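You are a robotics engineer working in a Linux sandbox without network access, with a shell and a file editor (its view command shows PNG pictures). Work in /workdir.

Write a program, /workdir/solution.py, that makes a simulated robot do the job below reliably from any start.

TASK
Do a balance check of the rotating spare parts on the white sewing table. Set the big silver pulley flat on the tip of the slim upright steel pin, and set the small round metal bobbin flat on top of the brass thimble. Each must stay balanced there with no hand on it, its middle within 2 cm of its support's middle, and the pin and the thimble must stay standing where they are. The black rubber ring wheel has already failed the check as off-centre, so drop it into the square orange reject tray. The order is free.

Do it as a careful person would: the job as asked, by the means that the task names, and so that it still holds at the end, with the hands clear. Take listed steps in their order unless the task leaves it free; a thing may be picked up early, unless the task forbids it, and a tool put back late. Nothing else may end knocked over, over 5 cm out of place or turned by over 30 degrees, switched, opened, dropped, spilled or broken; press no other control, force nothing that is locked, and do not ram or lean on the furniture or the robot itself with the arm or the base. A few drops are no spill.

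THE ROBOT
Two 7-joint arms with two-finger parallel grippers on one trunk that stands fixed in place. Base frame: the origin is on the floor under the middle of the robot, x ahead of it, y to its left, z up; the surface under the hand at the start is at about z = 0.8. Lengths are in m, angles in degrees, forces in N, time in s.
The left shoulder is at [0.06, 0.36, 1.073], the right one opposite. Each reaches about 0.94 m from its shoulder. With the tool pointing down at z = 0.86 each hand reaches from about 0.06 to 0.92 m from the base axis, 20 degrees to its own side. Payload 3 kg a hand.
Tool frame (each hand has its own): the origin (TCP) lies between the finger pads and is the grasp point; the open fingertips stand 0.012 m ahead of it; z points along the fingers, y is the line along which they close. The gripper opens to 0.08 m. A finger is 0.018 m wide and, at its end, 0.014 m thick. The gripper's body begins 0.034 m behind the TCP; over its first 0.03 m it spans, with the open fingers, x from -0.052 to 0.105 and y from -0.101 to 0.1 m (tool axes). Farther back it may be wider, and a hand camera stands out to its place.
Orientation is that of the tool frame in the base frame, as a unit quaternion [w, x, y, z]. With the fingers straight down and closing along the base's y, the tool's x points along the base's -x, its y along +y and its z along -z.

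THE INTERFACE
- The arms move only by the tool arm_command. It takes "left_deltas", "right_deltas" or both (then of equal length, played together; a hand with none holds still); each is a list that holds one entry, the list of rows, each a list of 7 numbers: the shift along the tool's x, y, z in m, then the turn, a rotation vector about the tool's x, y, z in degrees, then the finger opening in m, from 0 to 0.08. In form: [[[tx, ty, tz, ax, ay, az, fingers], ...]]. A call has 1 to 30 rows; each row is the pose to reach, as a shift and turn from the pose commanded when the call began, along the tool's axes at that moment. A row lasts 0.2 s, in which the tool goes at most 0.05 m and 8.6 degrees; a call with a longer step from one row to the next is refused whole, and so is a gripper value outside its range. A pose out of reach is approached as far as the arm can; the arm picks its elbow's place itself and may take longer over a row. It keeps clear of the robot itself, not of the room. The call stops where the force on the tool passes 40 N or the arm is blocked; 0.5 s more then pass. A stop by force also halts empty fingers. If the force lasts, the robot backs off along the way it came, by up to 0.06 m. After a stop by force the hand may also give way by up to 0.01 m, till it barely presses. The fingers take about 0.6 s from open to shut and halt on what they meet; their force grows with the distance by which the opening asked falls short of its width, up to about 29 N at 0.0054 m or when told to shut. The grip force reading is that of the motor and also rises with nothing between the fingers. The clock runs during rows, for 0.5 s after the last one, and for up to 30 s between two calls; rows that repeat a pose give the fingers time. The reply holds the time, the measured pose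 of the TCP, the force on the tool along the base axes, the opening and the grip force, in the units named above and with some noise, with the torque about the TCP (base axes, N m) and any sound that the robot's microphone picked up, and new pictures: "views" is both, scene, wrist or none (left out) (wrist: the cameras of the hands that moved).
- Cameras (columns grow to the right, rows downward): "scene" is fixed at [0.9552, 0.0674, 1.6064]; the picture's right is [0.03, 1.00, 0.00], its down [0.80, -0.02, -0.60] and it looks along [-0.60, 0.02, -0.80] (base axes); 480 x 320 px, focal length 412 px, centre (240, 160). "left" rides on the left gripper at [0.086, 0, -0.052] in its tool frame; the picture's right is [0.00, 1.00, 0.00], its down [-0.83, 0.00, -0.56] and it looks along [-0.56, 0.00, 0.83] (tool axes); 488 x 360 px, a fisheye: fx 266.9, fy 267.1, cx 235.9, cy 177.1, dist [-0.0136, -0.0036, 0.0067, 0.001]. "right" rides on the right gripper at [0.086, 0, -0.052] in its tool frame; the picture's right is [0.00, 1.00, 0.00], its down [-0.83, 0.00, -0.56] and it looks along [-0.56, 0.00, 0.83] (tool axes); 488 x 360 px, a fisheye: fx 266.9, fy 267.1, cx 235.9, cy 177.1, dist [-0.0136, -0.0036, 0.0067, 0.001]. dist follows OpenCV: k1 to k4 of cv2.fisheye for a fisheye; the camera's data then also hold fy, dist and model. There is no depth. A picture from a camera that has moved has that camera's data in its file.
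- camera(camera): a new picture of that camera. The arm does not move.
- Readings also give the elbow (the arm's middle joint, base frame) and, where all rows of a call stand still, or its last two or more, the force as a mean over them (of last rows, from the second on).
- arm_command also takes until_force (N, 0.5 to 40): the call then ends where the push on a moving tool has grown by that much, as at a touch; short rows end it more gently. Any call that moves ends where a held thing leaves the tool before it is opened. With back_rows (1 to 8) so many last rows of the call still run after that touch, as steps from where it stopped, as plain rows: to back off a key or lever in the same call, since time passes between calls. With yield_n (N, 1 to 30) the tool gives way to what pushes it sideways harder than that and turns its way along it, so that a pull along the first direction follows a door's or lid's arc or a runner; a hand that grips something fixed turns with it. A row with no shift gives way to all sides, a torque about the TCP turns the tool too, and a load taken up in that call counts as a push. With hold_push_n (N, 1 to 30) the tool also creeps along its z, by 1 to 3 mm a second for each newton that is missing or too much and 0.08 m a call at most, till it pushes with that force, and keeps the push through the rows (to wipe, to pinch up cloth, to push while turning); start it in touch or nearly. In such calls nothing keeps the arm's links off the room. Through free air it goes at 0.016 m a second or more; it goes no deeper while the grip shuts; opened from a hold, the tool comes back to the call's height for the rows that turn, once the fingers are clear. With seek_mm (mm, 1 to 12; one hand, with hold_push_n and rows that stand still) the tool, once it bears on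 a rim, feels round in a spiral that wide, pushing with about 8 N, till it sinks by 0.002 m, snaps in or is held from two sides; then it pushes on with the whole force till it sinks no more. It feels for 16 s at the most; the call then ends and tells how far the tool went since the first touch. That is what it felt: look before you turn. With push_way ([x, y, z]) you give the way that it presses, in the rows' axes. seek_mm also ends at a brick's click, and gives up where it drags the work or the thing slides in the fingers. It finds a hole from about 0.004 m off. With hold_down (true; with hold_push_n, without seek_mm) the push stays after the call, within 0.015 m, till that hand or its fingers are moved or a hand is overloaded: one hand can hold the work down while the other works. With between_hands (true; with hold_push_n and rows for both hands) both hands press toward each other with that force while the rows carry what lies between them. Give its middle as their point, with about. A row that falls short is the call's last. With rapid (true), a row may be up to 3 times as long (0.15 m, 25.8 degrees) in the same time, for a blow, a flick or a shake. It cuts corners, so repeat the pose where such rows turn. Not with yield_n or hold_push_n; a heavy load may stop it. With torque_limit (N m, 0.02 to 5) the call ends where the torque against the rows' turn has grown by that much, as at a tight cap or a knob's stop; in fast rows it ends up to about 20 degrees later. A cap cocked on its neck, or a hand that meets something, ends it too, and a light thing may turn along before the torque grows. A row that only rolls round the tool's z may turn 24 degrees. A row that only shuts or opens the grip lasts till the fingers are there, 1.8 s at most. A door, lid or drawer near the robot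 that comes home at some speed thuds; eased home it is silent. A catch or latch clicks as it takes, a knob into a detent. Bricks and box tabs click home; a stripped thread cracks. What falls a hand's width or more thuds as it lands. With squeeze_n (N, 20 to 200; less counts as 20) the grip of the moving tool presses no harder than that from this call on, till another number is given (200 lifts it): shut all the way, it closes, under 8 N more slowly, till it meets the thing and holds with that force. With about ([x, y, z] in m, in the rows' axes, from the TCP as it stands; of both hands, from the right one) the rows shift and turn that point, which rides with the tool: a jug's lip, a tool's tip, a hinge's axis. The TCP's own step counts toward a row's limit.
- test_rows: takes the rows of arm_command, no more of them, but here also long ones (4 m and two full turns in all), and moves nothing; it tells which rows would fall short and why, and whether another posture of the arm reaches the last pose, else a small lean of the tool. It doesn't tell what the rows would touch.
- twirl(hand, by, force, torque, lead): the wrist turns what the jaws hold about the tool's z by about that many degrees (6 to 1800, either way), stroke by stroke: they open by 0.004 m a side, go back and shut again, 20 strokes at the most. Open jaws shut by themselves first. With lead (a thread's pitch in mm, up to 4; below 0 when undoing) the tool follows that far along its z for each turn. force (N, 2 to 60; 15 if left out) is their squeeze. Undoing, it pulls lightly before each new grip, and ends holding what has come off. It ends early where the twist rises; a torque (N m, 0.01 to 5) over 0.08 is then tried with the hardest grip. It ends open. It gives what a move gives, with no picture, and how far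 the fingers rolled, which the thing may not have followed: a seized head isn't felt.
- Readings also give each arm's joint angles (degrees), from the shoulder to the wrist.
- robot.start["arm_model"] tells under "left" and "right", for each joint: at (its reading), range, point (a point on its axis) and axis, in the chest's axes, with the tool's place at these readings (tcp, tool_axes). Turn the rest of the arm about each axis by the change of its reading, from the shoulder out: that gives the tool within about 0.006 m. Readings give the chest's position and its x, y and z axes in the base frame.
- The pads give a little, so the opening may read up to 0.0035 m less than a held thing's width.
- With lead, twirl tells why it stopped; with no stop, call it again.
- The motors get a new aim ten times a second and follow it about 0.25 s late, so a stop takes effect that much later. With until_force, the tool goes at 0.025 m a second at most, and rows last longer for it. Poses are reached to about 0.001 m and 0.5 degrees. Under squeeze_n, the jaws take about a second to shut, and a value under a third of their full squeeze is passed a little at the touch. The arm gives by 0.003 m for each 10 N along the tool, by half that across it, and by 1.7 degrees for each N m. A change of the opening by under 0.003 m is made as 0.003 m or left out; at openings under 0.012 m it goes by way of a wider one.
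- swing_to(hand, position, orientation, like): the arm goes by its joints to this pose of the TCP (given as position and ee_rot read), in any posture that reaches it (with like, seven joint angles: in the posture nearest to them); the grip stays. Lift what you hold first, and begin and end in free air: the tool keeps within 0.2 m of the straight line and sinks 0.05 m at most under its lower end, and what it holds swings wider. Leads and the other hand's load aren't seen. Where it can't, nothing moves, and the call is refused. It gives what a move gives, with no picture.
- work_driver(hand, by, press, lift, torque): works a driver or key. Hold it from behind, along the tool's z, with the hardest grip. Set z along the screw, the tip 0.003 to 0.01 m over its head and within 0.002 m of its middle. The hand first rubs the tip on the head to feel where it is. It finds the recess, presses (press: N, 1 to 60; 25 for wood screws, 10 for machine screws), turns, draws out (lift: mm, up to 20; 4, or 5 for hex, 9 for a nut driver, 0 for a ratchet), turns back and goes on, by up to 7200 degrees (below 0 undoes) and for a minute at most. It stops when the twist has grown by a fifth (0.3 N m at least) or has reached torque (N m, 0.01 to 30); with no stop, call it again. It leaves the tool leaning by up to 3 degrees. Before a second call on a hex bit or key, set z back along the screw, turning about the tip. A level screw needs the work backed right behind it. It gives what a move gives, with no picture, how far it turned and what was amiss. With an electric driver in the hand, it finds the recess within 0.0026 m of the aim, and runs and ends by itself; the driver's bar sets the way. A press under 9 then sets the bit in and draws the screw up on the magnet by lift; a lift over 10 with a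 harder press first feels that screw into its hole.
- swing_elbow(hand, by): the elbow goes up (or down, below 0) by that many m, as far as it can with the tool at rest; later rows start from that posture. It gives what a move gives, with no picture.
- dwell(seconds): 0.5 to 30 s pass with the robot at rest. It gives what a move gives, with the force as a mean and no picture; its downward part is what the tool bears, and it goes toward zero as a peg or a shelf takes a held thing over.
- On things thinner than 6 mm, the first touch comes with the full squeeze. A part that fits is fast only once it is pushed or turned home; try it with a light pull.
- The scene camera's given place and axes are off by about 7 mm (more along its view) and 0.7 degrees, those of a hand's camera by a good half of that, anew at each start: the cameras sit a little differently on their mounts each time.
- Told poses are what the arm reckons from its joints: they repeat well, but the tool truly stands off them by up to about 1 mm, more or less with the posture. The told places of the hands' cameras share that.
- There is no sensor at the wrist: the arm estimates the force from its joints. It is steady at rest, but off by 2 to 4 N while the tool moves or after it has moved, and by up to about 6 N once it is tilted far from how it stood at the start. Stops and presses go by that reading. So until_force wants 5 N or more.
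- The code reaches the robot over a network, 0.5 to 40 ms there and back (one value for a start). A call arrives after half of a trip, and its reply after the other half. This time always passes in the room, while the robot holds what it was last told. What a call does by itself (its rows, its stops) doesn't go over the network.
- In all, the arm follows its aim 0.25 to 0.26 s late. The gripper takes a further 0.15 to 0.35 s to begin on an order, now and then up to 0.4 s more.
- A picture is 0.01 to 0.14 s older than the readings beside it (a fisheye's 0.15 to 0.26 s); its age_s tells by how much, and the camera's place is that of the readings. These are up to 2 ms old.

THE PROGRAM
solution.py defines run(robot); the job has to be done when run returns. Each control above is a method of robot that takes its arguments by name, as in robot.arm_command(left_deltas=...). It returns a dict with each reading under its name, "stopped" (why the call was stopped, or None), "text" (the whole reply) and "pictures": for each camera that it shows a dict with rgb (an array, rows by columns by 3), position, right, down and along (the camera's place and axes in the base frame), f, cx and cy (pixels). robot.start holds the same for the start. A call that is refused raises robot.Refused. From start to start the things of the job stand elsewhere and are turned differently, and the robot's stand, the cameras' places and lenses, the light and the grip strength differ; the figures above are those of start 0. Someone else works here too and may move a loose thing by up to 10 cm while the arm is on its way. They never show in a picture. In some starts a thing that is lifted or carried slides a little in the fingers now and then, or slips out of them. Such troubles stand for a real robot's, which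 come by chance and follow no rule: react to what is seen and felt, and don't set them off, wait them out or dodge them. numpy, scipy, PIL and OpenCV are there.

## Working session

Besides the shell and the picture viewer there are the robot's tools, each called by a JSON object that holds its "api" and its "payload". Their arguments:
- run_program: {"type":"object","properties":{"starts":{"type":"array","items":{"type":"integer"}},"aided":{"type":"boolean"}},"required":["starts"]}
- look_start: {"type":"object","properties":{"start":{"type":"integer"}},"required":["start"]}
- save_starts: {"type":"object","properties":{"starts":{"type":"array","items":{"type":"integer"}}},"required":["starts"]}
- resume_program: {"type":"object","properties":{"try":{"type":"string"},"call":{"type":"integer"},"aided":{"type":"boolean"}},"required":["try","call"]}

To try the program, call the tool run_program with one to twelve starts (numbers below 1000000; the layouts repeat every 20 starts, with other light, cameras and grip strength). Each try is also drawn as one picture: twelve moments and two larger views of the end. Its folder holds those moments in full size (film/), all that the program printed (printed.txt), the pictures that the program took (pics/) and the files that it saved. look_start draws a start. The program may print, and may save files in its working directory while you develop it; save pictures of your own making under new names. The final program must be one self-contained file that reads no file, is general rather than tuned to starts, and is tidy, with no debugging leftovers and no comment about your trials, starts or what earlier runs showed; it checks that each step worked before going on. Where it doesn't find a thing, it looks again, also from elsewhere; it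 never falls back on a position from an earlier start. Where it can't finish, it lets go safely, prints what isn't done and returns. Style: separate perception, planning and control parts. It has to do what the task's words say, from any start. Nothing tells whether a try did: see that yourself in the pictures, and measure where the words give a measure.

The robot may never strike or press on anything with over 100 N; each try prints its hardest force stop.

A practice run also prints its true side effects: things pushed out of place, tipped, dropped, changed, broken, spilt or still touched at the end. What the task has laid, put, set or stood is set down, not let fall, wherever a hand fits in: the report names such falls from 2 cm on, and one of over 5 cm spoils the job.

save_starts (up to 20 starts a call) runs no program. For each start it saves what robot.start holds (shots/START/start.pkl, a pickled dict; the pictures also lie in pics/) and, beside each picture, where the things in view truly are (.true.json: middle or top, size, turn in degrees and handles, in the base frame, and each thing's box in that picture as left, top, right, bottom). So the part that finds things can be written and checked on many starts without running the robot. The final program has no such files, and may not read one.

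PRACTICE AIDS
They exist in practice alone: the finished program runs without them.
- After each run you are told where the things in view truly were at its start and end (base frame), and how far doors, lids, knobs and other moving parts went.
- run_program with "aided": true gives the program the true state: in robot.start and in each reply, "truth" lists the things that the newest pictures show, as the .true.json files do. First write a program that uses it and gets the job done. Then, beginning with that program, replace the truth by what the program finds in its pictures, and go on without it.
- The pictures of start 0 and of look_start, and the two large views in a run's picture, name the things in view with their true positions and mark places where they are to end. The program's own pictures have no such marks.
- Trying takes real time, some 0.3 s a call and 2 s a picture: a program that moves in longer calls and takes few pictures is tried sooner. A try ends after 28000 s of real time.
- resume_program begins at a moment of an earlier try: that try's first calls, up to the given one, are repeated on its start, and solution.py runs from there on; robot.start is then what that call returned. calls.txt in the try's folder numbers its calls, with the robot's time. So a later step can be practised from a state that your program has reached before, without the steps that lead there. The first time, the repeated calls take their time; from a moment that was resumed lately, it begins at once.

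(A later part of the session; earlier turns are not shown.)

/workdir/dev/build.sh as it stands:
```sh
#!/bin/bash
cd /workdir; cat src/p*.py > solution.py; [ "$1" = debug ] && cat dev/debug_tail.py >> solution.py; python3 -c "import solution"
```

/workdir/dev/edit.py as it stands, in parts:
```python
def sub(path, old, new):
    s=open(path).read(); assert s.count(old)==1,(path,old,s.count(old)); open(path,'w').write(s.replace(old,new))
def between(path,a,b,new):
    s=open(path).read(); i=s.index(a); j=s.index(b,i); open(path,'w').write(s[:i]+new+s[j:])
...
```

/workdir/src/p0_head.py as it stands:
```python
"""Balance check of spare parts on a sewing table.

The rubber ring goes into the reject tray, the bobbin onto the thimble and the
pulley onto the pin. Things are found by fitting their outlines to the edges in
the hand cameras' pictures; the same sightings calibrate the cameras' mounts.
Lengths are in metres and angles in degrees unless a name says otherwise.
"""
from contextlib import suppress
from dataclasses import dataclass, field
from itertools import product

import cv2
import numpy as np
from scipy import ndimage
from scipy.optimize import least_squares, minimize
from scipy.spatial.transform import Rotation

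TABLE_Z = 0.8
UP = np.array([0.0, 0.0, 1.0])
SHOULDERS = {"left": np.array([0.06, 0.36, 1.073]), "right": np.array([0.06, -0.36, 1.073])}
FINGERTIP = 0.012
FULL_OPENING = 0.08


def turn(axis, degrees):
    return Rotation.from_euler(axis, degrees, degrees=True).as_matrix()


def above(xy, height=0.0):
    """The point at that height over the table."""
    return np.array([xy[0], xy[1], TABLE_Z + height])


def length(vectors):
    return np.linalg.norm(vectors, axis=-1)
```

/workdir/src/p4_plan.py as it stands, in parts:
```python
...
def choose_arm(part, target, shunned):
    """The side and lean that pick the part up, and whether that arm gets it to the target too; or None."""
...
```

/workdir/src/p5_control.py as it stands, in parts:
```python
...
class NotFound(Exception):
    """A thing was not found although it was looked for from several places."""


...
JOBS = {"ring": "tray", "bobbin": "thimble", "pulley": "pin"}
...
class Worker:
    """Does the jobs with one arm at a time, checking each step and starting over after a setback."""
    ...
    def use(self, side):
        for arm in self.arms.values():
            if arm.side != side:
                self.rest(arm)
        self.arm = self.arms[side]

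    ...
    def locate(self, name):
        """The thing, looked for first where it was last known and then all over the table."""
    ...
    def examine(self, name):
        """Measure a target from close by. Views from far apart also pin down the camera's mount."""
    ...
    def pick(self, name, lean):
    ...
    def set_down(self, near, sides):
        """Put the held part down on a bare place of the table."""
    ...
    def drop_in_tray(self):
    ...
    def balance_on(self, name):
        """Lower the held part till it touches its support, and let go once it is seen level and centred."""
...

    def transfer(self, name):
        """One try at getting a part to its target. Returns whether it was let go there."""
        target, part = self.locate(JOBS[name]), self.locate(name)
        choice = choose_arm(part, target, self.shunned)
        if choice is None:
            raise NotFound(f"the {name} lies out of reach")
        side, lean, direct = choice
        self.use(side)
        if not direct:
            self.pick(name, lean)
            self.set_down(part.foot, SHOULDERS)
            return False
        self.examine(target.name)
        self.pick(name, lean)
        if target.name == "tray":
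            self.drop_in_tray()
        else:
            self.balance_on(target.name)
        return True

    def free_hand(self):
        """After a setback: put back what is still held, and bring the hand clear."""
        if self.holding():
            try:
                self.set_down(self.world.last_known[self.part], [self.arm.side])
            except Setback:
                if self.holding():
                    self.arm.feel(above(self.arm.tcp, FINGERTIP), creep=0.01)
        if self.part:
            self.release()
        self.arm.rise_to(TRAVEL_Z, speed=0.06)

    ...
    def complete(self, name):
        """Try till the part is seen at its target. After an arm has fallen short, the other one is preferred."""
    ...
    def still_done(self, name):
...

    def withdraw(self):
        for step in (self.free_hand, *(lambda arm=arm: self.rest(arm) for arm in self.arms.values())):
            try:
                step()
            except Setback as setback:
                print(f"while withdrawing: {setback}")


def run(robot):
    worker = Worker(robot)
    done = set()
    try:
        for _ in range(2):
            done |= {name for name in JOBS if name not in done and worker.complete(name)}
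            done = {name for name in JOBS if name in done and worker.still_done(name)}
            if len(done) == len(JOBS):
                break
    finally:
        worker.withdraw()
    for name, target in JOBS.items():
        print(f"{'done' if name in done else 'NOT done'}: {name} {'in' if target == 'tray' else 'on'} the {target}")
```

```bash
cd /workdir && cat runs/014_start213/printed.txt | cut -c1-400; grep -l "passed its limit" runs/*/log.txt; grep -h "passed its limit" runs/*/log.txt | cut -c1-220; cat src/p1_shapes.py
```

```text
pulley: stopped in row 8 (left hand): the held thing left the tool; trying again
runs/014_start213/log.txt
99.2 _send #51 left n3 [] [534.3 269.5 814.5] o0.0192 F[-1.4, -2.0, 2.1] j[  5  18   5 140  -4  22   3] stopped in row 1 (left hand): the force on the tool passed its limit at 40 N (the readings 
# ---------------------------------------------------------------------------
# Perception: shapes and pictures
# ---------------------------------------------------------------------------

class Shape:
    """A turned part, given by its section: (radius, height) corners in mm, counter-clockwise.

    `creases` are the corners that show as a line even where they are not on the silhouette.
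    """

    CELL = 0.0002

    def __init__(self, section, creases):
        self.section = np.array(section) / 1000.0
        self.creases = creases
        self.radius, self.height = self.section.max(axis=0)
        cells = np.int32(np.round(self.section / self.CELL))
        solid = np.zeros(cells.max(axis=0)[::-1] + 3, np.uint8)
        self.solid = ndimage.binary_erosion(cv2.fillPoly(solid, [cells], 1), border_value=1)

    def outline(self, eye, spacing):
        """Points and tangents of the edges that show from `eye`, all in the part's own frame."""
        sides = np.roll(self.section, -1, axis=0) - self.section
        spread, bearing = np.hypot(eye[0], eye[1]), np.arctan2(eye[1], eye[0])
        points, tangents = [], []
        for corner, ((radius, height), side) in enumerate(zip(self.section, sides)):
            if radius == 0:
                continue
            angles = np.linspace(0, 2 * np.pi, max(12, int(2 * np.pi * radius / spacing)), endpoint=False)
            facing = [dz * (spread * np.cos(angles) - radius) > dr * (eye[2] - height)
                      for dr, dz in (sides[corner - 1], side)]
            shown = facing[0] | facing[1] if corner in self.creases else facing[0] ^ facing[1]
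            cos, sin = np.cos(angles[shown] + bearing), np.sin(angles[shown] + bearing)
            points.append(np.column_stack([radius * cos, radius * sin, np.full(len(cos), height)]))
            tangents.append(np.column_stack([-sin, cos, np.zeros(len(cos))]))
            grazing = side[0] * (eye[2] - height) + side[1] * radius
            count = int(length(side) * spread / length(eye) / spacing)
            if count and abs(grazing) < abs(side[1]) * spread:
                for angle in bearing + np.array([-1, 1]) * np.arccos(grazing / (side[1] * spread)):
                    frame = np.array([[np.cos(angle), np.sin(angle), 0], UP])
                    along = (np.arange(count)[:, None] + 0.5) / count
                    points.append((self.section[corner] + along * side) @ frame)
                    tangents.append(np.tile(side @ frame / length(side), (count, 1)))
        points, tangents = np.vstack(points), np.vstack(tangents)
        shown = ~self._hidden(points, eye)
        return points[shown], tangents[shown]

    def _hidden(self, points, eye):
        rays = (eye - points) / length(eye - points)[:, None]
        steps = np.geomspace(0.0008, 2 * self.radius + self.height, 24)
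        probes = points + steps[:, None, None] * rays
        rows = np.clip(np.round(probes[..., 2] / self.CELL), -1, self.solid.shape[0] - 1).astype(int)
        columns = np.minimum(np.round(length(probes[..., :2]) / self.CELL), self.solid.shape[1] - 1).astype(int)
        return self.solid[rows, columns].any(axis=0)


class TrayRim:
    """The square tray, known by the outer and the inner edge of its rim."""

    radius = 0.04
    height = 0.035
    wall = 0.0025

    def outline(self, eye, spacing):
        run = np.arange(-0.034, 0.0341, spacing)
        side = np.array([(x, y, self.height) for x in (self.radius, self.radius - self.wall) for y in run])
        quarters = [turn("z", angle) for angle in (0, 90, 180, 270)]
        return (np.vstack([side @ quarter.T for quarter in quarters]),
                np.vstack([np.tile(quarter[:, 1], (len(side), 1)) for quarter in quarters]))


SHAPES = {
    "tray": TrayRim(),
    "pulley": Shape([(0, 0), (29.8, 0), (29.8, 3), (21, 7), (21, 9), (29.8, 13), (29.8, 16), (11.65, 16),
                     (11.65, 22.5), (10.6, 24), (0, 24)], creases={1, 2, 5, 6, 8, 9}),
    "ring": Shape([(11.4, 0), (13.4, 0), (15.2, 2.4), (15.2, 3.6), (13.4, 6), (11.4, 6), (9.6, 3.6), (9.6, 2.4)],
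                  creases=set()),
    "thimble": Shape([(0, 0), (9, 0), (9, 1.3), (8.7, 1.8), (6.75, 17.6), (3.9, 21), (0, 21)], creases={5}),
    "bobbin": Shape([(2.6, 0), (10.45, 0), (10.45, 0.9), (9.45, 0.9), (10.35, 8.7), (10.35, 9), (2.6, 9)],
                    creases={3, 4, 6}),
    "pin": Shape([(0, 0), (6.85, 0), (6.85, 16), (3.85, 19), (3.85, 34), (0, 34)], creases={2, 3, 4}),
}


def sample(image, pixels):
    """Interpolated values of an image at a 2-d array of (column, row) places; zero outside."""
    return np.float32(cv2.remap(image, np.float32(pixels), None, cv2.INTER_LINEAR))


def edge_field(rgb):
    """Thin edges at twice the picture's resolution, as (cos, sin) of twice their normal's angle.

    The doubled angle makes light-on-dark and dark-on-light alike, which shiny parts need.
    Any edge well over the picture's grain has a strength of about one.
    """
    mix = np.float32([[1 / 3, 1 / 3, 1 / 3], [0.4, 0.1, -0.5]])
    channels = cv2.resize(np.float32(rgb) @ mix.T, None, fx=2, fy=2, interpolation=cv2.INTER_CUBIC)
    detail = cv2.GaussianBlur(channels, None, 1.8) - 0.7 * cv2.GaussianBlur(channels, None, 9)
    gy, gx = np.gradient(detail, axis=(0, 1))
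    doubled = np.dstack([(gx * gx - gy * gy).sum(axis=2), (2 * gx * gy).sum(axis=2)])
    energy = np.hypot(doubled[..., 0], doubled[..., 1])
    angle = np.arctan2(doubled[..., 1], doubled[..., 0]) / 2
    normal = np.dstack([np.cos(angle), np.sin(angle)])
    pixels = np.float32(np.dstack(np.indices(energy.shape)[::-1]))
    ridge = (energy > sample(energy, pixels + normal)) & (energy >= sample(energy, pixels - normal))
    grain = 30 * np.percentile(energy[::4, ::4], 30) + 0.03
    blur = 1.8
    thin = doubled * (ridge / (energy + grain))[..., None]
    return np.float32(cv2.GaussianBlur(thin, None, blur) * blur * np.sqrt(2 * np.pi))


class View:
    """A hand camera's picture. `mount` is that camera's shared correction: shift, then turn in radians."""

    def __init__(self, picture, mount, tcp, axes, opening):
        self.rgb = np.ascontiguousarray(picture["rgb"])
        self.edges = edge_field(self.rgb)
        self.mount, self.tcp, self.axes = mount, tcp, axes
        self.told_eye = np.array(picture["position"], float)
        self.told_axes = np.column_stack([picture[name] for name in ("right", "down", "along")])
        self.focal = np.array([picture["f"], picture["fy"]])
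        self.centre = np.array([picture["cx"], picture["cy"]])
        self.lens = np.append(np.array(picture["dist"])[::-1], 1.0)
        self.clear = self._clear_of_hand(opening)

    @property
    def eye(self):
        return self.told_eye + self.told_axes @ self.mount[:3]

    def project(self, points):
        local = (points - self.eye) @ (self.told_axes @ cv2.Rodrigues(self.mount[3:])[0])
        off_axis = np.maximum(length(local[..., :2]), 1e-9)
        angle = np.minimum(np.arctan2(off_axis, local[..., 2]), 1.5)
        bent = angle * np.polyval(self.lens, angle ** 2)
        return self.centre + self.focal * local[..., :2] * (bent / off_axis)[..., None]

    def slopes(self, points):
        """How the points' pixels move with a shift along each of the base's three axes."""
        pixels = self.project(points)
        return np.array([(self.project(points + 1e-4 * axis) - pixels).ravel() / 1e-4 for axis in np.eye(3)])

    def pixel_size(self, point):
        return length(point - self.eye) / self.focal[0]

    def shows(self, points):
        return sample(self.clear, self.project(np.atleast_2d(points))[None])[0] > 0.99

    def colours(self, points):
        """The colours at those of the points that show; a single black if none does."""
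        points = points[self.shows(points)]
        return sample(self.rgb, self.project(points)[None])[0] if len(points) else np.zeros((1, 3))

    def _clear_of_hand(self, opening):
        """One where the picture shows the room, zero where it shows the gripper or its own border."""
        clear = np.zeros(self.rgb.shape[:2], np.float32)
        clear[3:-3, 3:-3] = 1
        finger = [(0.0, 0.012), (0.014, 0.012), (0.027, -0.022), (0.027, -0.04), (0.0, -0.04)]
        blocks = [[(x, sign * (opening / 2 + y), z) for x in (-0.01, 0.01) for y, z in finger] for sign in (-1, 1)]
        blocks += [[(x, y + dy, z) for x in (-0.03, 0.021) for dy in (0, 0.02) for z in (-0.033, -0.06)]
                   for y in np.arange(-0.11, 0.1, 0.02)]
        for block in blocks:
            corners = self.project(self.tcp + np.array(block) @ self.axes.T)
            cv2.fillConvexPoly(clear, cv2.convexHull(np.int32(np.round(corners))), 0)
        return clear


class Template:
    """A shape's outline as one view would show it at a pose, for scoring poses close to that one."""

    def __init__(self, view, shape, foot, axes=np.eye(3)):
        self.view, self.foot = view, foot
        self.pixel_size = view.pixel_size(foot)
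        spacing = max(2 * self.pixel_size, shape.radius / 10)
        points, tangents = shape.outline((view.eye - foot) @ axes, spacing)
        points, tangents = foot + points @ axes.T, tangents @ axes.T
        shown = view.shows(points)
        self.usable = shown.mean() > 0.6
        self.points = points[shown]
        self.pixels = view.project(self.points)
        run = view.project(self.points + 1e-4 * tangents[shown]) - self.pixels
        doubled = 2 * np.arctan2(run[:, 0], -run[:, 1])
        self.normals = np.float32(np.column_stack([np.cos(doubled), np.sin(doubled)]))

    def _score(self, pixels):
        found = sample(self.view.edges, 2 * pixels + 0.5)
        return found.reshape(len(found), -1) @ self.normals.ravel() / len(self.normals)

    def scan(self, shifts):
        """How well the outline matches, up to about one, at each of many small shifts."""
        view, foot = self.view, self.foot
        moves = (np.float32(shifts) @ np.float32(view.slopes(self.points))).reshape(len(shifts), -1, 2)
        bend = view.project(foot + shifts) - view.project(foot) - shifts @ view.slopes(foot)
        return self._score(np.float32(self.pixels) + moves + np.float32(bend)[:, None])

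    def polish(self, directions, hinge=None):
        """The nearest best match by shifts along `directions` and a tilt about `hinge`: foot, turn, score."""
        middle = self.points.mean(axis=0)
        lever = length(self.points - middle).mean()
        count = len(directions) + (hinge is not None)

        def motion(steps):
            tilt = np.zeros(3) if hinge is None else hinge * steps[-1] * self.pixel_size / lever
            return middle + self.pixel_size * steps[:len(directions)] @ directions, cv2.Rodrigues(tilt)[0]

        def mismatch(steps):
            place, tilt = motion(steps)
            return -self._score(self.view.project(place + (self.points - middle) @ tilt.T)[None])[0]

        simplex = np.vstack([np.zeros(count), 0.7 * np.eye(count)])
        best = minimize(mismatch, simplex[0], method="Nelder-Mead",
                        options={"initial_simplex": simplex, "xatol": 0.03, "fatol": 1e-3})
        place, tilt = motion(best.x)
        return place + tilt @ (self.foot - middle), tilt, -best.fun


def lattice(step, *spans):
    """All points with that step within the (low, high) spans, one span for each axis."""
    ticks = [np.arange(low, high + step / 2, step) for low, high in spans]
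    return np.stack(np.meshgrid(*ticks, indexing="ij"), axis=-1)


def fit_upright(view, shape, foot, reach, axes=np.eye(3)):
    """The best foot and score of an upright shape within `reach` of `foot`, at the same height."""
    template = Template(view, shape, foot, axes)
    if template.usable:
        step = max(0.8 * template.pixel_size, reach / 25)
        shifts = lattice(step, (-reach, reach), (-reach, reach), (0, 0)).reshape(-1, 3)
        template = Template(view, shape, foot + shifts[np.argmax(template.scan(shifts))], axes)
    if not template.usable:
        return foot, 0.0
    foot, _, score = template.polish(np.eye(3)[:2])
    return foot, score


def fit_tray(view, foot, reach):
    """The tray's best foot, axes and score within `reach` of `foot`."""
    fits = [(*fit_upright(view, SHAPES["tray"], foot, reach, turn("z", yaw)), yaw) for yaw in range(0, 90, 2)]
    foot, score, yaw = max(fits, key=lambda fit: fit[1])
    return foot, turn("z", yaw), score


@dataclass
class Hold:
    """How a part sits in the fingers: its foot and axes in the tool frame, and how well that matched."""

    foot: np.ndarray
    axes: np.ndarray
    score: float = 0.0


def fit_held(view, shape, hold):
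    """The hold as the view shows it. The part may have slid along the pads or swung between them.

    One view tells distance poorly, so of two matches about as good the one nearer the last hold wins.
    """
    ahead, across, down = view.axes.T
    shifts = lattice(0.0004, (-0.012, 0.012), (-0.0004, 0.0004), (-0.006, 0.013)).reshape(-1, 3) @ view.axes.T
    foot, axes = view.tcp + view.axes @ hold.foot, view.axes @ hold.axes
    fits = []
    for swing in range(-20, 21, 5):
        swung = cv2.Rodrigues(across * np.radians(swing))[0] @ axes
        template = Template(view, shape, foot, swung)
        if template.usable:
            template = Template(view, shape, foot + shifts[np.argmax(template.scan(shifts))], swung)
        if template.usable:
            place, tilt, score = template.polish(np.array([ahead, across, down]), across)
            fits.append(Hold((place - view.tcp) @ view.axes, view.axes.T @ tilt @ swung, score))
    return max(fits, key=lambda fit: fit.score - 10 * length(fit.foot - hold.foot), default=Hold(hold.foot, hold.axes))


def fit_resting(view, shape, hold, z):
    """The hold of a part whose foot is known to be at height `z`, which settles its distance."""
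    sight_line = view.tcp + view.axes @ hold.foot - view.eye
    template = Template(view, shape, view.eye + sight_line * (z - view.eye[2]) / sight_line[2], view.axes @ hold.axes)
    place, tilt, score = template.polish(np.eye(3)[:2], view.axes[:, 1])
    return Hold((place - view.tcp) @ view.axes, view.axes.T @ tilt @ view.axes @ hold.axes, score)
```

```bash
cd /workdir && cat src/p2_search.py src/p3_world.py; cat dev/lib.py; cat dev/edit.py
```

```text
# ---------------------------------------------------------------------------
# Perception: the table and the search for things on it
# ---------------------------------------------------------------------------

def circle(centre, radius, count=16):
    angles = np.linspace(0, 2 * np.pi, count, endpoint=False)
    return centre + radius * np.column_stack([np.cos(angles), np.sin(angles), np.zeros(count)])


def largest_patch(mask):
    labels, count = ndimage.label(mask)
    return labels == 1 + np.argmax(np.bincount(labels.ravel())[1:]) if count else mask


def is_orange(tint):
    return (tint[..., 1] < 0.65 * tint[..., 0]) & (tint[..., 2] < 0.55 * tint[..., 0]) & (tint[..., 0] > 0.15)


def is_brass(tint):
    return (tint[..., 1] > 0.57 * tint[..., 0]) & (tint[..., 2] < 0.65 * tint[..., 0])


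def is_grey(tint):
    return tint.min(axis=-1) > 0.8 * tint.max(axis=-1)


class TableMap:
    """A plan of the table from several high views.

    `top` is the whole table top, `busy` is where some view shows anything on it,
    `taken` is where most views do, and `orange` is where the tray's rim may be.
    """

    CELL = 0.0025
    CELLS = lattice(CELL, (0.15, 0.95), (-0.42, 0.52), (TABLE_Z, TABLE_Z))[:, :, 0]

    def __init__(self, views):
        seen, plain, rim_seen, orange = np.sum([self._votes(view) for view in views], axis=0)
        bare = largest_patch(ndimage.binary_opening(plain > 0.6 * seen, iterations=2))
        hull = np.zeros(bare.shape, np.uint8)
        if bare.any():
            cv2.fillConvexPoly(hull, cv2.convexHull(cv2.findNonZero(np.uint8(bare))), 1)
        self.inset = ndimage.distance_transform_edt(hull) * self.CELL
        self.top = self.inset > 0.006
        self.busy = self.top & (plain <= 0.7 * seen)
        self.taken = ndimage.binary_erosion(ndimage.binary_fill_holes(self.top & (plain < 0.5 * seen)))
        self.orange = (orange > 0.7 * rim_seen) & ndimage.binary_dilation(self.top, iterations=30)

    def _votes(self, view):
        """For each cell: whether the view shows it, as plain table; and the same at rim height, as orange."""
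        clear = cv2.erode(view.clear, np.ones((15, 31)))
        steep = length(self.CELLS - view.eye) < 1.75 * (view.eye[2] - TABLE_Z)
        pixels, rim_pixels = view.project(self.CELLS), view.project(self.CELLS + TrayRim.height * UP)
        shown, rim_shown = (steep & (sample(clear, places) > 0.99) for places in (pixels, rim_pixels))
        shade = np.log(cv2.GaussianBlur(view.rgb.mean(axis=2), None, 1.0) + 5)
        smooth = shown & (sample(cv2.dilate(np.hypot(*np.gradient(shade)), np.ones((5, 5))), pixels) < 0.035)
        if not smooth.any():
            return np.zeros((4, *shown.shape), bool)
        colours = sample(view.rgb, pixels)
        brightness = colours.mean(axis=2)
        white = np.median(colours[smooth & (brightness >= 0.7 * np.percentile(brightness[smooth], 90))], axis=0) + 1
        plain = smooth & is_grey(colours / white) & (brightness > 0.4 * white.mean())
        return np.array([shown, plain, rim_shown, rim_shown & is_orange(sample(view.rgb, rim_pixels) / white)])

    def distance_to_edge(self, points):
        index = np.round((points[..., :2] - self.CELLS[0, 0, :2]) / self.CELL).astype(int)
        index = np.clip(index, 0, np.array(self.inset.shape) - 1)
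        return self.inset[index[..., 0], index[..., 1]]


def has_colours_of(name, view, foot):
    """Whether the colours inside a fitted outline are those of that thing, taking the table round it as white."""
    shape = SHAPES[name]
    around = view.colours(circle(above(foot), 1.5 * shape.radius + 0.01, 32))
    white = around[np.argsort(around.sum(axis=1))[len(around) // 2:]].mean(axis=0) + 1

    def tint(level, spread):
        points = circle(foot + level * shape.height * UP, spread * shape.radius)
        return np.median(view.colours(points), axis=0) / white

    if name == "tray":
        return is_orange(tint(1, 0.75))
    if name == "thimble":
        return is_brass(tint(0.5, 0.45))
    if name == "ring":
        return tint(0.5, 0.82).max() < 0.45
    face = tint(1, 0.65)
    if name == "bobbin" and tint(1, 0).mean() > 0.85 * face.mean():
        return False
    return face.min() > 0.6 * face.max()


def search(name, views, places, slack):
    """The likeliest places of a part among `places`, best first, as (score, foot).

    Each view may be off by `slack`, since the cameras' mounts are only roughly known.
    """
    shape, tile, step = SHAPES[name], 0.04, 0.001
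    half = tile / 2 + slack
    shifts = lattice(step, (-half, half), (-half, half), (0, 0))[:, :, 0]
    border = int(round(slack / step))
    inner = np.s_[border:len(shifts) - border, border:len(shifts) - border]
    candidates = []
    for centre in np.unique(np.round(places[:, :2] / tile), axis=0) * tile:
        foot = above(centre)
        nearest = sorted((view for view in views if view.shows(circle(foot, tile / 2 + shape.radius, 8)).all()),
                         key=lambda view: view.pixel_size(foot))[:3]
        maps = [Template(view, shape, foot).scan(shifts.reshape(-1, 3)).reshape(shifts.shape[:2]) for view in nearest]
        if maps:
            agreed = np.mean([ndimage.maximum_filter(scores, 2 * border + 1) for scores in maps], axis=0)
            agreed = ndimage.uniform_filter(agreed, 3)[inner] + 0.05 * maps[0][inner]
            candidates.append((agreed.max(), foot + shifts[inner].reshape(-1, 3)[np.argmax(agreed)], nearest))
    found = []
    for _, foot, nearest in sorted(candidates, key=lambda candidate: -candidate[0])[:10]:
        fits = [fit for view in nearest for fit in [fit_upright(view, shape, foot, 2 * slack)]
                if fit[1] > 0 and has_colours_of(name, view, fit[0])]
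        if fits:
            score = sum(score for _, score in fits) / (len(nearest) + 0.3)
            found.append((score, np.median([place for place, _ in fits], axis=0)))
    return sorted(found, key=lambda hit: -hit[0])


def shows_ring_in_tray(view, foot, axes):
    """Whether a ring's worth of black shows through the tray's opening."""
    step = 0.001
    opening = lattice(step, (-0.034, 0.034), (-0.034, 0.034), (TrayRim.height, TrayRim.height)).reshape(-1, 3)
    red, green, _ = view.colours(foot + opening @ axes.T).T
    black = (red < 0.5 * np.median(red)) & (red - green < 0.2 * np.median(red - green))
    return black.sum() * step ** 2 > 7e-5


# ---------------------------------------------------------------------------
# Perception: where things are
# ---------------------------------------------------------------------------

LEAST_SCORE = {"tray": 0.3, "pulley": 0.26, "ring": 0.4, "thimble": 0.33, "bobbin": 0.25, "pin": 0.2}
LEAST_SCORE_ON_SUPPORT = 0.4


@dataclass(eq=False)
class Thing:
    """A thing at one place. `sightings` holds, for each view of it there, the pixel of its anchor."""

    name: str
    foot: np.ndarray
    axes: np.ndarray = field(default_factory=lambda: np.eye(3))
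    sightings: dict = field(default_factory=dict)

    @property
    def shape(self):
        return SHAPES[self.name]

    @property
    def top(self):
        return self.foot + self.shape.height * UP

    @property
    def anchor(self):
        return self.foot + 0.7 * self.shape.height * UP


class World:
    """What is known of the table, of the things on it and of the cameras' mounts."""

    def __init__(self):
        self.mounts = {side: np.zeros(6) for side in SHOULDERS}
        self.things = {}
        self.last_known = {}
        self.records = []
        self.table = None
        self.clutter = np.zeros((0, 3))

    def lose(self, name, near=None):
        """Forget where a thing is, keeping only where to begin looking for it."""
        thing = self.things.pop(name, None)
        if near is not None or thing:
            self.last_known[name] = above(thing.foot if near is None else near)

    def map_table(self, views, thorough):
        """Map the table and look all over it for the things that are missing."""
        self.table = table = TableMap(views)
        if "tray" not in self.things and table.orange.any():
            self.find_tray(views, table.CELLS[largest_patch(ndimage.binary_closing(table.orange, iterations=4))])
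        for name in SHAPES:
            if name != "tray" and name not in self.things:
                self.find_part(name, views, table.CELLS[table.top if thorough else table.busy])
        self.clutter = table.CELLS[::2, ::2][table.taken[::2, ::2]]
        for thing in self.things.values():
            blur = 1.4 * thing.shape.radius + 0.5 * (thing.top[2] - TABLE_Z) + 0.01
            self.clutter = self.clutter[length(self.clutter - above(thing.foot)) > blur]

    def find_tray(self, views, orange_places):
        if not len(orange_places):
            return
        middle = orange_places.mean(axis=0)
        nearest = sorted(views, key=lambda view: view.pixel_size(middle))[:3]
        foot, axes, score = max((fit_tray(view, middle, 0.025) for view in nearest), key=lambda fit: fit[2])
        if score > LEAST_SCORE["tray"]:
            self.things["tray"] = Thing("tray", foot, axes)

    def find_part(self, name, views, places):
        """Take the best match for the part that is on the table and not where something else stands."""
        for score, foot in search(name, views, places, slack=0.005):
            free = all(length(above(other.foot) - foot) > other.shape.radius + 0.8 * SHAPES[name].radius
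                       for other in self.things.values())
            if score > LEAST_SCORE[name] and free and self.table.distance_to_edge(circle(foot, 0.02)).max() > 0:
                self._measure(self._add(name, foot), views, 0.01)
                return

    def sight(self, name, view):
        """Whether the view shows the thing about where it is believed to be; if so its place is refined."""
        thing = self.things[name]
        if name == "tray":
            foot, axes, score = fit_tray(view, thing.foot, 0.012)
        else:
            foot, score = fit_upright(view, thing.shape, thing.foot, 0.01)
        if score < LEAST_SCORE[name] or not has_colours_of(name, view, foot):
            return False
        if name == "tray":
            thing.foot, thing.axes = foot, axes
            return True
        self._measure(thing, [view], 0.01)
        foot, _ = fit_upright(view, thing.shape, thing.foot, 0.01)
        if length(foot - thing.foot) > 0.0015:
            thing.sightings.pop(view, None)
            self._measure(self._add(name, foot), [view], 0.003)
        return True

    def shows_done(self, name, target, view):
        """Whether the view shows the ring in the tray, or a part lying flat on top of its support."""
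        if target == "tray":
            if not self.sight("tray", view):
                return False
            tray = self.things["tray"]
            foot, done = tray.foot, shows_ring_in_tray(view, tray.foot, tray.axes)
        else:
            foot, score = fit_upright(view, SHAPES[name], self.things[target].top, 0.005)
            done = score > LEAST_SCORE_ON_SUPPORT and has_colours_of(name, view, foot)
        if done:
            self.things[name] = Thing(name, foot)
        return done

    def _add(self, name, foot):
        self.things[name] = Thing(name, above(foot))
        self.records.append(self.things[name])
        return self.things[name]

    def _measure(self, thing, views, reach):
        """Add sightings, calibrate, and repeat with all of the thing's views under the better mounts."""
        for _ in range(2):
            for view in views:
                foot, score = fit_upright(view, thing.shape, thing.foot, reach)
                if score > LEAST_SCORE[thing.name] and view.pixel_size(foot) < 0.0014:
                    thing.sightings[view] = view.project(thing.anchor + foot - thing.foot)
            self._calibrate()
            views = list(thing.sightings)

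    def _calibrate(self):
        """One robust least-squares step for both mounts and all places, from all sightings."""
        sides = list(self.mounts.values())
        size = 12 + 2 * len(self.records)
        rows, misses = [], []
        for index, thing in enumerate(self.records):
            for view, pixel in thing.sightings.items():
                slopes = view.slopes(thing.anchor).T
                start = 0 if view.mount is sides[0] else 6
                row = np.zeros((2, size))
                row[:, start:start + 3] = -slopes @ view.told_axes
                row[:, start + 3:start + 6] = slopes @ np.cross(thing.anchor - view.eye, view.told_axes.T).T
                row[:, 12 + 2 * index:14 + 2 * index] = slopes[:, :2]
                noise = np.hypot(0.35, 0.0002 / view.pixel_size(thing.anchor))
                rows.append(row / noise)
                misses.append((pixel - view.project(thing.anchor)) / noise)
        if not rows:
            return
        rows, misses = np.array(rows), np.array(misses)
        prior, present = np.ones(size), np.zeros(size)
        prior[:12] = np.tile(1 / np.array([0.003, 0.003, 0.006, 0.007, 0.007, 0.007]), 2)
        present[:12] = np.concatenate(sides)
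        weights = np.ones(len(rows))
        for _ in range(8):
            system = np.vstack([(rows * weights[:, None, None]).reshape(-1, size), np.diag(prior)])
            step = np.linalg.lstsq(system, np.append(misses * weights[:, None], -prior * present), rcond=None)[0]
            weights = 1 / np.hypot(1, length(rows @ step - misses) / 2)
        for mount, change in zip(sides, step[:12].reshape(2, 6)):
            mount += change
        for thing, change in zip(self.records, step[12:].reshape(-1, 2)):
            thing.foot[:2] += change


import glob,pickle,sys,time
exec(''.join(open(f).read() for f in sorted(glob.glob('/workdir/src/p*.py'))))
NAME={'pulley':'new small pulley','pin':'press die','bobbin':'full bobbin','thimble':'new thimble','ring':'new winder tyre','tray':'counting cup'}
SHORT={v:k for k,v in NAME.items()}
def quatR(q): return Rotation.from_quat([q[1],q[2],q[3],q[0]]).as_matrix()
def mkview(r,side,mounts):
    v=View(r['pictures'][side],mounts[side],np.array(r[side+'_position']),quatR(r[side+'_ee_rot']),r[side+'_opening']); v.side=side
    v.truth={SHORT[t['name']]:t for t in r.get('truth',[]) if t['name'] in SHORT}
    return v
def overlay(v,shape,foot,axes=np.eye(3),size=300):
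    t=Template(v,shape,foot,axes); c=t.pixels.mean(0).round(); w=int(np.abs(t.pixels-c).max()*1.3+4)
    k=size/(2*w); M=np.array([[k,0,size/2-k*c[0]],[0,k,size/2-k*c[1]]])
    im=cv2.warpAffine(np.uint8(v.rgb[:,:,::-1]),M,(size,size),flags=cv2.INTER_CUBIC)
    for p in t.pixels: cv2.circle(im,tuple(np.int32(np.round((M[:,:2]@p+M[:,2])*8))),8,(0,255,0),-1,cv2.LINE_AA,3)
    return im
def montage(ims,n,path):
    ims=list(ims)+[ims[0]*0]*(-len(ims)%n); cv2.imwrite(path,np.vstack([np.hstack(ims[i:i+n]) for i in range(0,len(ims),n)]))
import re
def nums(s): return np.array([float(x) for x in re.findall(r'-?\d+\.?\d*',s)])
def events(pats,key):
    for pat in pats:
      for d in sorted(glob.glob(f'/workdir/runs/{pat}*')):
        V=pickle.load(open(d+'/views.pkl','rb')); M={s:m for n,s,r,m in V}; V={n:(s,r) for n,s,r,m in V}; last=None
        for l in open(d+'/log.txt'):
            if '_send' in l and "['views']" in l: last=int(l.split('#')[1].split()[0])
            if re.search(key,l): s,r=V[last]; v=mkview(r,s,M); v.tag=d.split('/')[-1].replace('_start',':')+'#%d'%last; yield v,l
def sub(path, old, new):
    s=open(path).read(); assert s.count(old)==1,(path,old,s.count(old)); open(path,'w').write(s.replace(old,new))
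def between(path,a,b,new):
    s=open(path).read(); i=s.index(a); j=s.index(b,i); open(path,'w').write(s[:i]+new+s[j:])
H,S,Q,W,P,C=['/workdir/src/'+n+'.py' for n in('p0_head','p1_shapes','p2_search','p3_world','p4_plan','p5_control')]
D='/workdir/dev/debug_tail.py'
```

```bash
cd /workdir && cat > solution.py <<'EOF'
def run(robot):
    def fingers(*openings):
        r = robot.arm_command(left_deltas=[[[0, 0, 0, 0, 0, 0, o] for o in openings]])
        print(openings, r["clock"], r["left_position"], r["left_opening"], r["left_contact_force"], r["stopped"])
    for _ in range(4):
        fingers(0.0129, 0.0129, 0.0129)
        fingers(0.0389, 0.0389, 0.0389)
EOF
python3 - <<'EOF'
import sys; sys.path.insert(0,'/workdir/dev')
from lib import *
V=pickle.load(open('/workdir/runs/014_start213/views.pkl','rb'))
for n,s,r,m in V:
    if n==50: cv2.imwrite('/workdir/dev/stop50.png', cv2.resize(np.uint8(r['pictures'][s]['rgb'])[:,:,::-1],None,fx=1.6,fy=1.6))
EOF
```

```text
(no output)
```

{"api": "resume_program", "payload": {"try": "014_start213", "call": 50, "aided": true}}

```text
start 213: the program ran to its end; ended at 111 s after 8 calls; force stops 0; side effects: none; picture: runs/015_start213/film.png
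truly, at the start (base frame, m): new small pulley middle [0.406, 0.328, 0.812], turned 128.0 degrees; press die middle [0.758, 0.356, 0.817], turned -170.0 degrees; full bobbin middle [0.534, 0.27, 0.804], turned 178.0 degrees; new thimble middle [0.541, -0.031, 0.81], turned 157.0 degrees; new winder tyre middle [0.392, 0.136, 0.803], turned 67.0 degrees; counting cup middle [0.808, 0.059, 0.817], turned -140.0 degrees; corner lockstitch machine tension knob middle [1.006, -0.038, 0.95], turned to 90.0 degrees (shut 0.0, open 180.0); corner lockstitch machine foot lifter middle [0.979, 0.075, 0.913], turned to 70.0 degrees (shut 0.0, open 70.0); corner lockstitch machine slide plate middle [0.93, 0.015, 0.817], slid to 0.0 (shut 0.0, open 0.045)
truly, at the end (base frame, m): new small pulley middle [0.406, 0.328, 0.812], turned 128.0 degrees; press die middle [0.758, 0.356, 0.817], turned -170.0 degrees; full bobbin middle [0.534, 0.27, 0.804], turned 180.0 degrees; new thimble middle [0.541, -0.031, 0.81], turned 157.0 degrees; new winder tyre middle [0.81, 0.059, 0.807], turned 80.0 degrees; counting cup middle [0.808, 0.059, 0.817], turned -140.0 degrees; spoon middle [0.82, 0.323, 0.804], turned -90.0 degrees; corner lockstitch machine table drawer middle [0.56, -0.069, 0.71], slid to 0.0 (shut 0.0, open 0.172)
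truly, parts that move: corner lockstitch machine tension knob turns from 0 (shut) to 180 (open) degrees: 90 at the start, 90 to 90 on the way, 90 at the end; corner lockstitch machine foot lifter turns from 0 (shut) to 70 (open) degrees: 70 at the start, 70 to 70 on the way, 70 at the end; corner lockstitch machine slide plate slides from 0 (shut) to 45 (open) mm: 0 at the start, 0 to 0 on the way, 0 at the end; corner lockstitch machine table drawer slides from 0 (shut) to 172 (open) mm: 0 at the start, 0 to 0 on the way, 0 at the end; corner lockstitch machine presser foot slides from 0 (shut) to 12 (open) mm: 12 at the start, 12 to 12 on the way, 12 at the end
(0.0129, 0.0129, 0.0129) 99.5 [0.5345, 0.2693, 0.8145] 0.0192 [-0.9, -0.1, 4.6] None
(0.0389, 0.0389, 0.0389) 101.1 [0.5344, 0.2694, 0.8141] 0.0392 [-1.2, 1.0, 2.0] None
(0.0129, 0.0129, 0.0129) 103.1 [0.5345, 0.2694, 0.8143] 0.0192 [-1.2, 0.9, 1.9] None
(0.0389, 0.0389, 0.0389) 104.6 [0.5345, 0.2694, 0.8143] 0.0392 [-1.1, 1.5, -0.3] None
(0.0129, 0.0129, 0.0129) 106.2 [0.5345, 0.2694, 0.8143] 0.0192 [-1.1, 1.5, -0.2] None
(0.0389, 0.0389, 0.0389) 107.7 [0.5345, 0.2694, 0.8143] 0.0392 [-1.2, 0.8, 1.4] None
(0.0129, 0.0129, 0.0129) 109.8 [0.5345, 0.2694, 0.8144] 0.0192 [-1.4, 0.8, 1.6] None
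(0.0389, 0.0389, 0.0389) 111.3 [0.5345, 0.2694, 0.8143] 0.0392 [-0.4, 0.2, -0.3] None
```

View /workdir/dev/stop50.png

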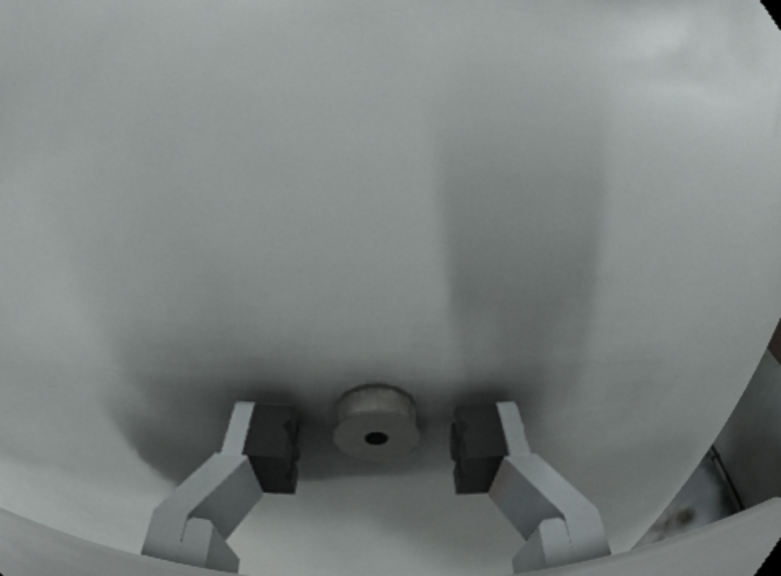

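```bash
cd /workdir/dev && python3 - <<'EOF'
from edit import *
between(C, '    def transfer(self, name):', '    def free_hand(self):', '''    def transfer(self, name):
        """One try at getting a part to its target, or else to a place where the other arm can take it over."""
        target, part = self.locate(JOBS[name]), self.locate(name)
        choice = choose_arm(part, target, self.shunned)
        if choice is None:
            raise NotFound(f"the {name} lies out of reach")
        side, lean, direct = choice
        self.use(side)
        if direct:
            self.examine(target.name)
        self.pick(name, lean)
        if not direct:
            self.set_down(part.foot, SHOULDERS)
        elif target.name == "tray":
            self.drop_in_tray()
        else:
            self.balance_on(target.name)

''')
s = open(C).read()
s = s[:s.index('    def withdraw(self):')] + '''    def withdraw(self):
        """Leave both hands empty and clear of the table, as far as that can be done."""
        for step in [self.free_hand] + [partial(self.rest, arm) for arm in self.arms.values()]:
            try:
                step()
            except Setback as setback:
                print(f"while withdrawing: {setback}")


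def run(robot):
    """Do the three jobs, then check that all of them still hold and take up again any that doesn't."""
    worker = Worker(robot)
    done = set()
    try:
        for _ in range(2):
            done |= {name for name in JOBS if name not in done and worker.complete(name)}
            done = {name for name in JOBS if name in done and worker.still_done(name)}
            if len(done) == len(JOBS):
                break
    finally:
        worker.withdraw()
        for name, target in JOBS.items():
            print(f"{'done' if name in done else 'NOT done'}: {name} {'in' if target == 'tray' else 'on'} the {target}")
'''
open(C, 'w').write(s)
sub(C, '"""A thing was not found although it was looked for from several places."""', '"""A thing was not found within reach, although it was looked for from several places."""')
sub(H, 'from itertools import product', 'from functools import partial\nfrom itertools import product')
EOF
cd /workdir && dev/build.sh && awk 'length>120{print FILENAME": "FNR": "length}' solution.py; python3 -m pyflakes solution.py 2>&1 | head; python3 - <<'EOF'
import ast,re,collections
src=open('/workdir/solution.py').read(); t=ast.parse(src)
words=collections.Counter(re.findall(r'[A-Za-z_][A-Za-z_0-9]*',src))
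names=[n.name for n in ast.walk(t) if isinstance(n,(ast.FunctionDef,ast.ClassDef))]+[n.id for n in ast.walk(t) if isinstance(n,ast.Name) and isinstance(n.ctx,ast.Store)]+[n.attr for n in ast.walk(t) if isinstance(n,ast.Attribute) and isinstance(n.ctx,ast.Store)]+[a.asname or a.name for n in ast.walk(t) if isinstance(n,(ast.Import,ast.ImportFrom)) for a in n.names]
print('used once:',sorted({n for n in names if words[n]==1}))
for f in ast.walk(t):
    if isinstance(f,ast.FunctionDef):
        loads={n.id for n in ast.walk(f) if isinstance(n,ast.Name) and isinstance(n.ctx,ast.Load)}
        un=[a.arg for a in f.args.args if a.arg not in loads and a.arg!='self']+[n.id for n in ast.walk(f) if isinstance(n,ast.Name) and isinstance(n.ctx,ast.Store) and n.id not in loads and n.id!='_']
        if un: print(f.name,un)
EOF
grep -n -E "open\(|pickle|truth|import " solution.py; cp solution.py dev/final_a.py; md5sum solution.py
```

```text
python3.13: No module named pyflakes
used once: ['least_squares']
outline ['eye']
_calibrate ['mount', 'mount']
8:from contextlib import suppress
9:from dataclasses import dataclass, field
10:from functools import partial
11:from itertools import product
13:import cv2
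14:import numpy as np
15:from scipy import ndimage
16:from scipy.optimize import least_squares, minimize
17:from scipy.spatial.transform import Rotation
36568fe2b7ec99ce9ed7fa3ca69a1b1c  solution.py
```

```bash
cd /workdir && sed -i 's/import least_squares, minimize/import minimize/' src/p0_head.py && dev/build.sh && cp solution.py dev/final_a.py && md5sum solution.py
```

```text
b761ac3fcc5bf5e743d489b34e70e791  solution.py
```

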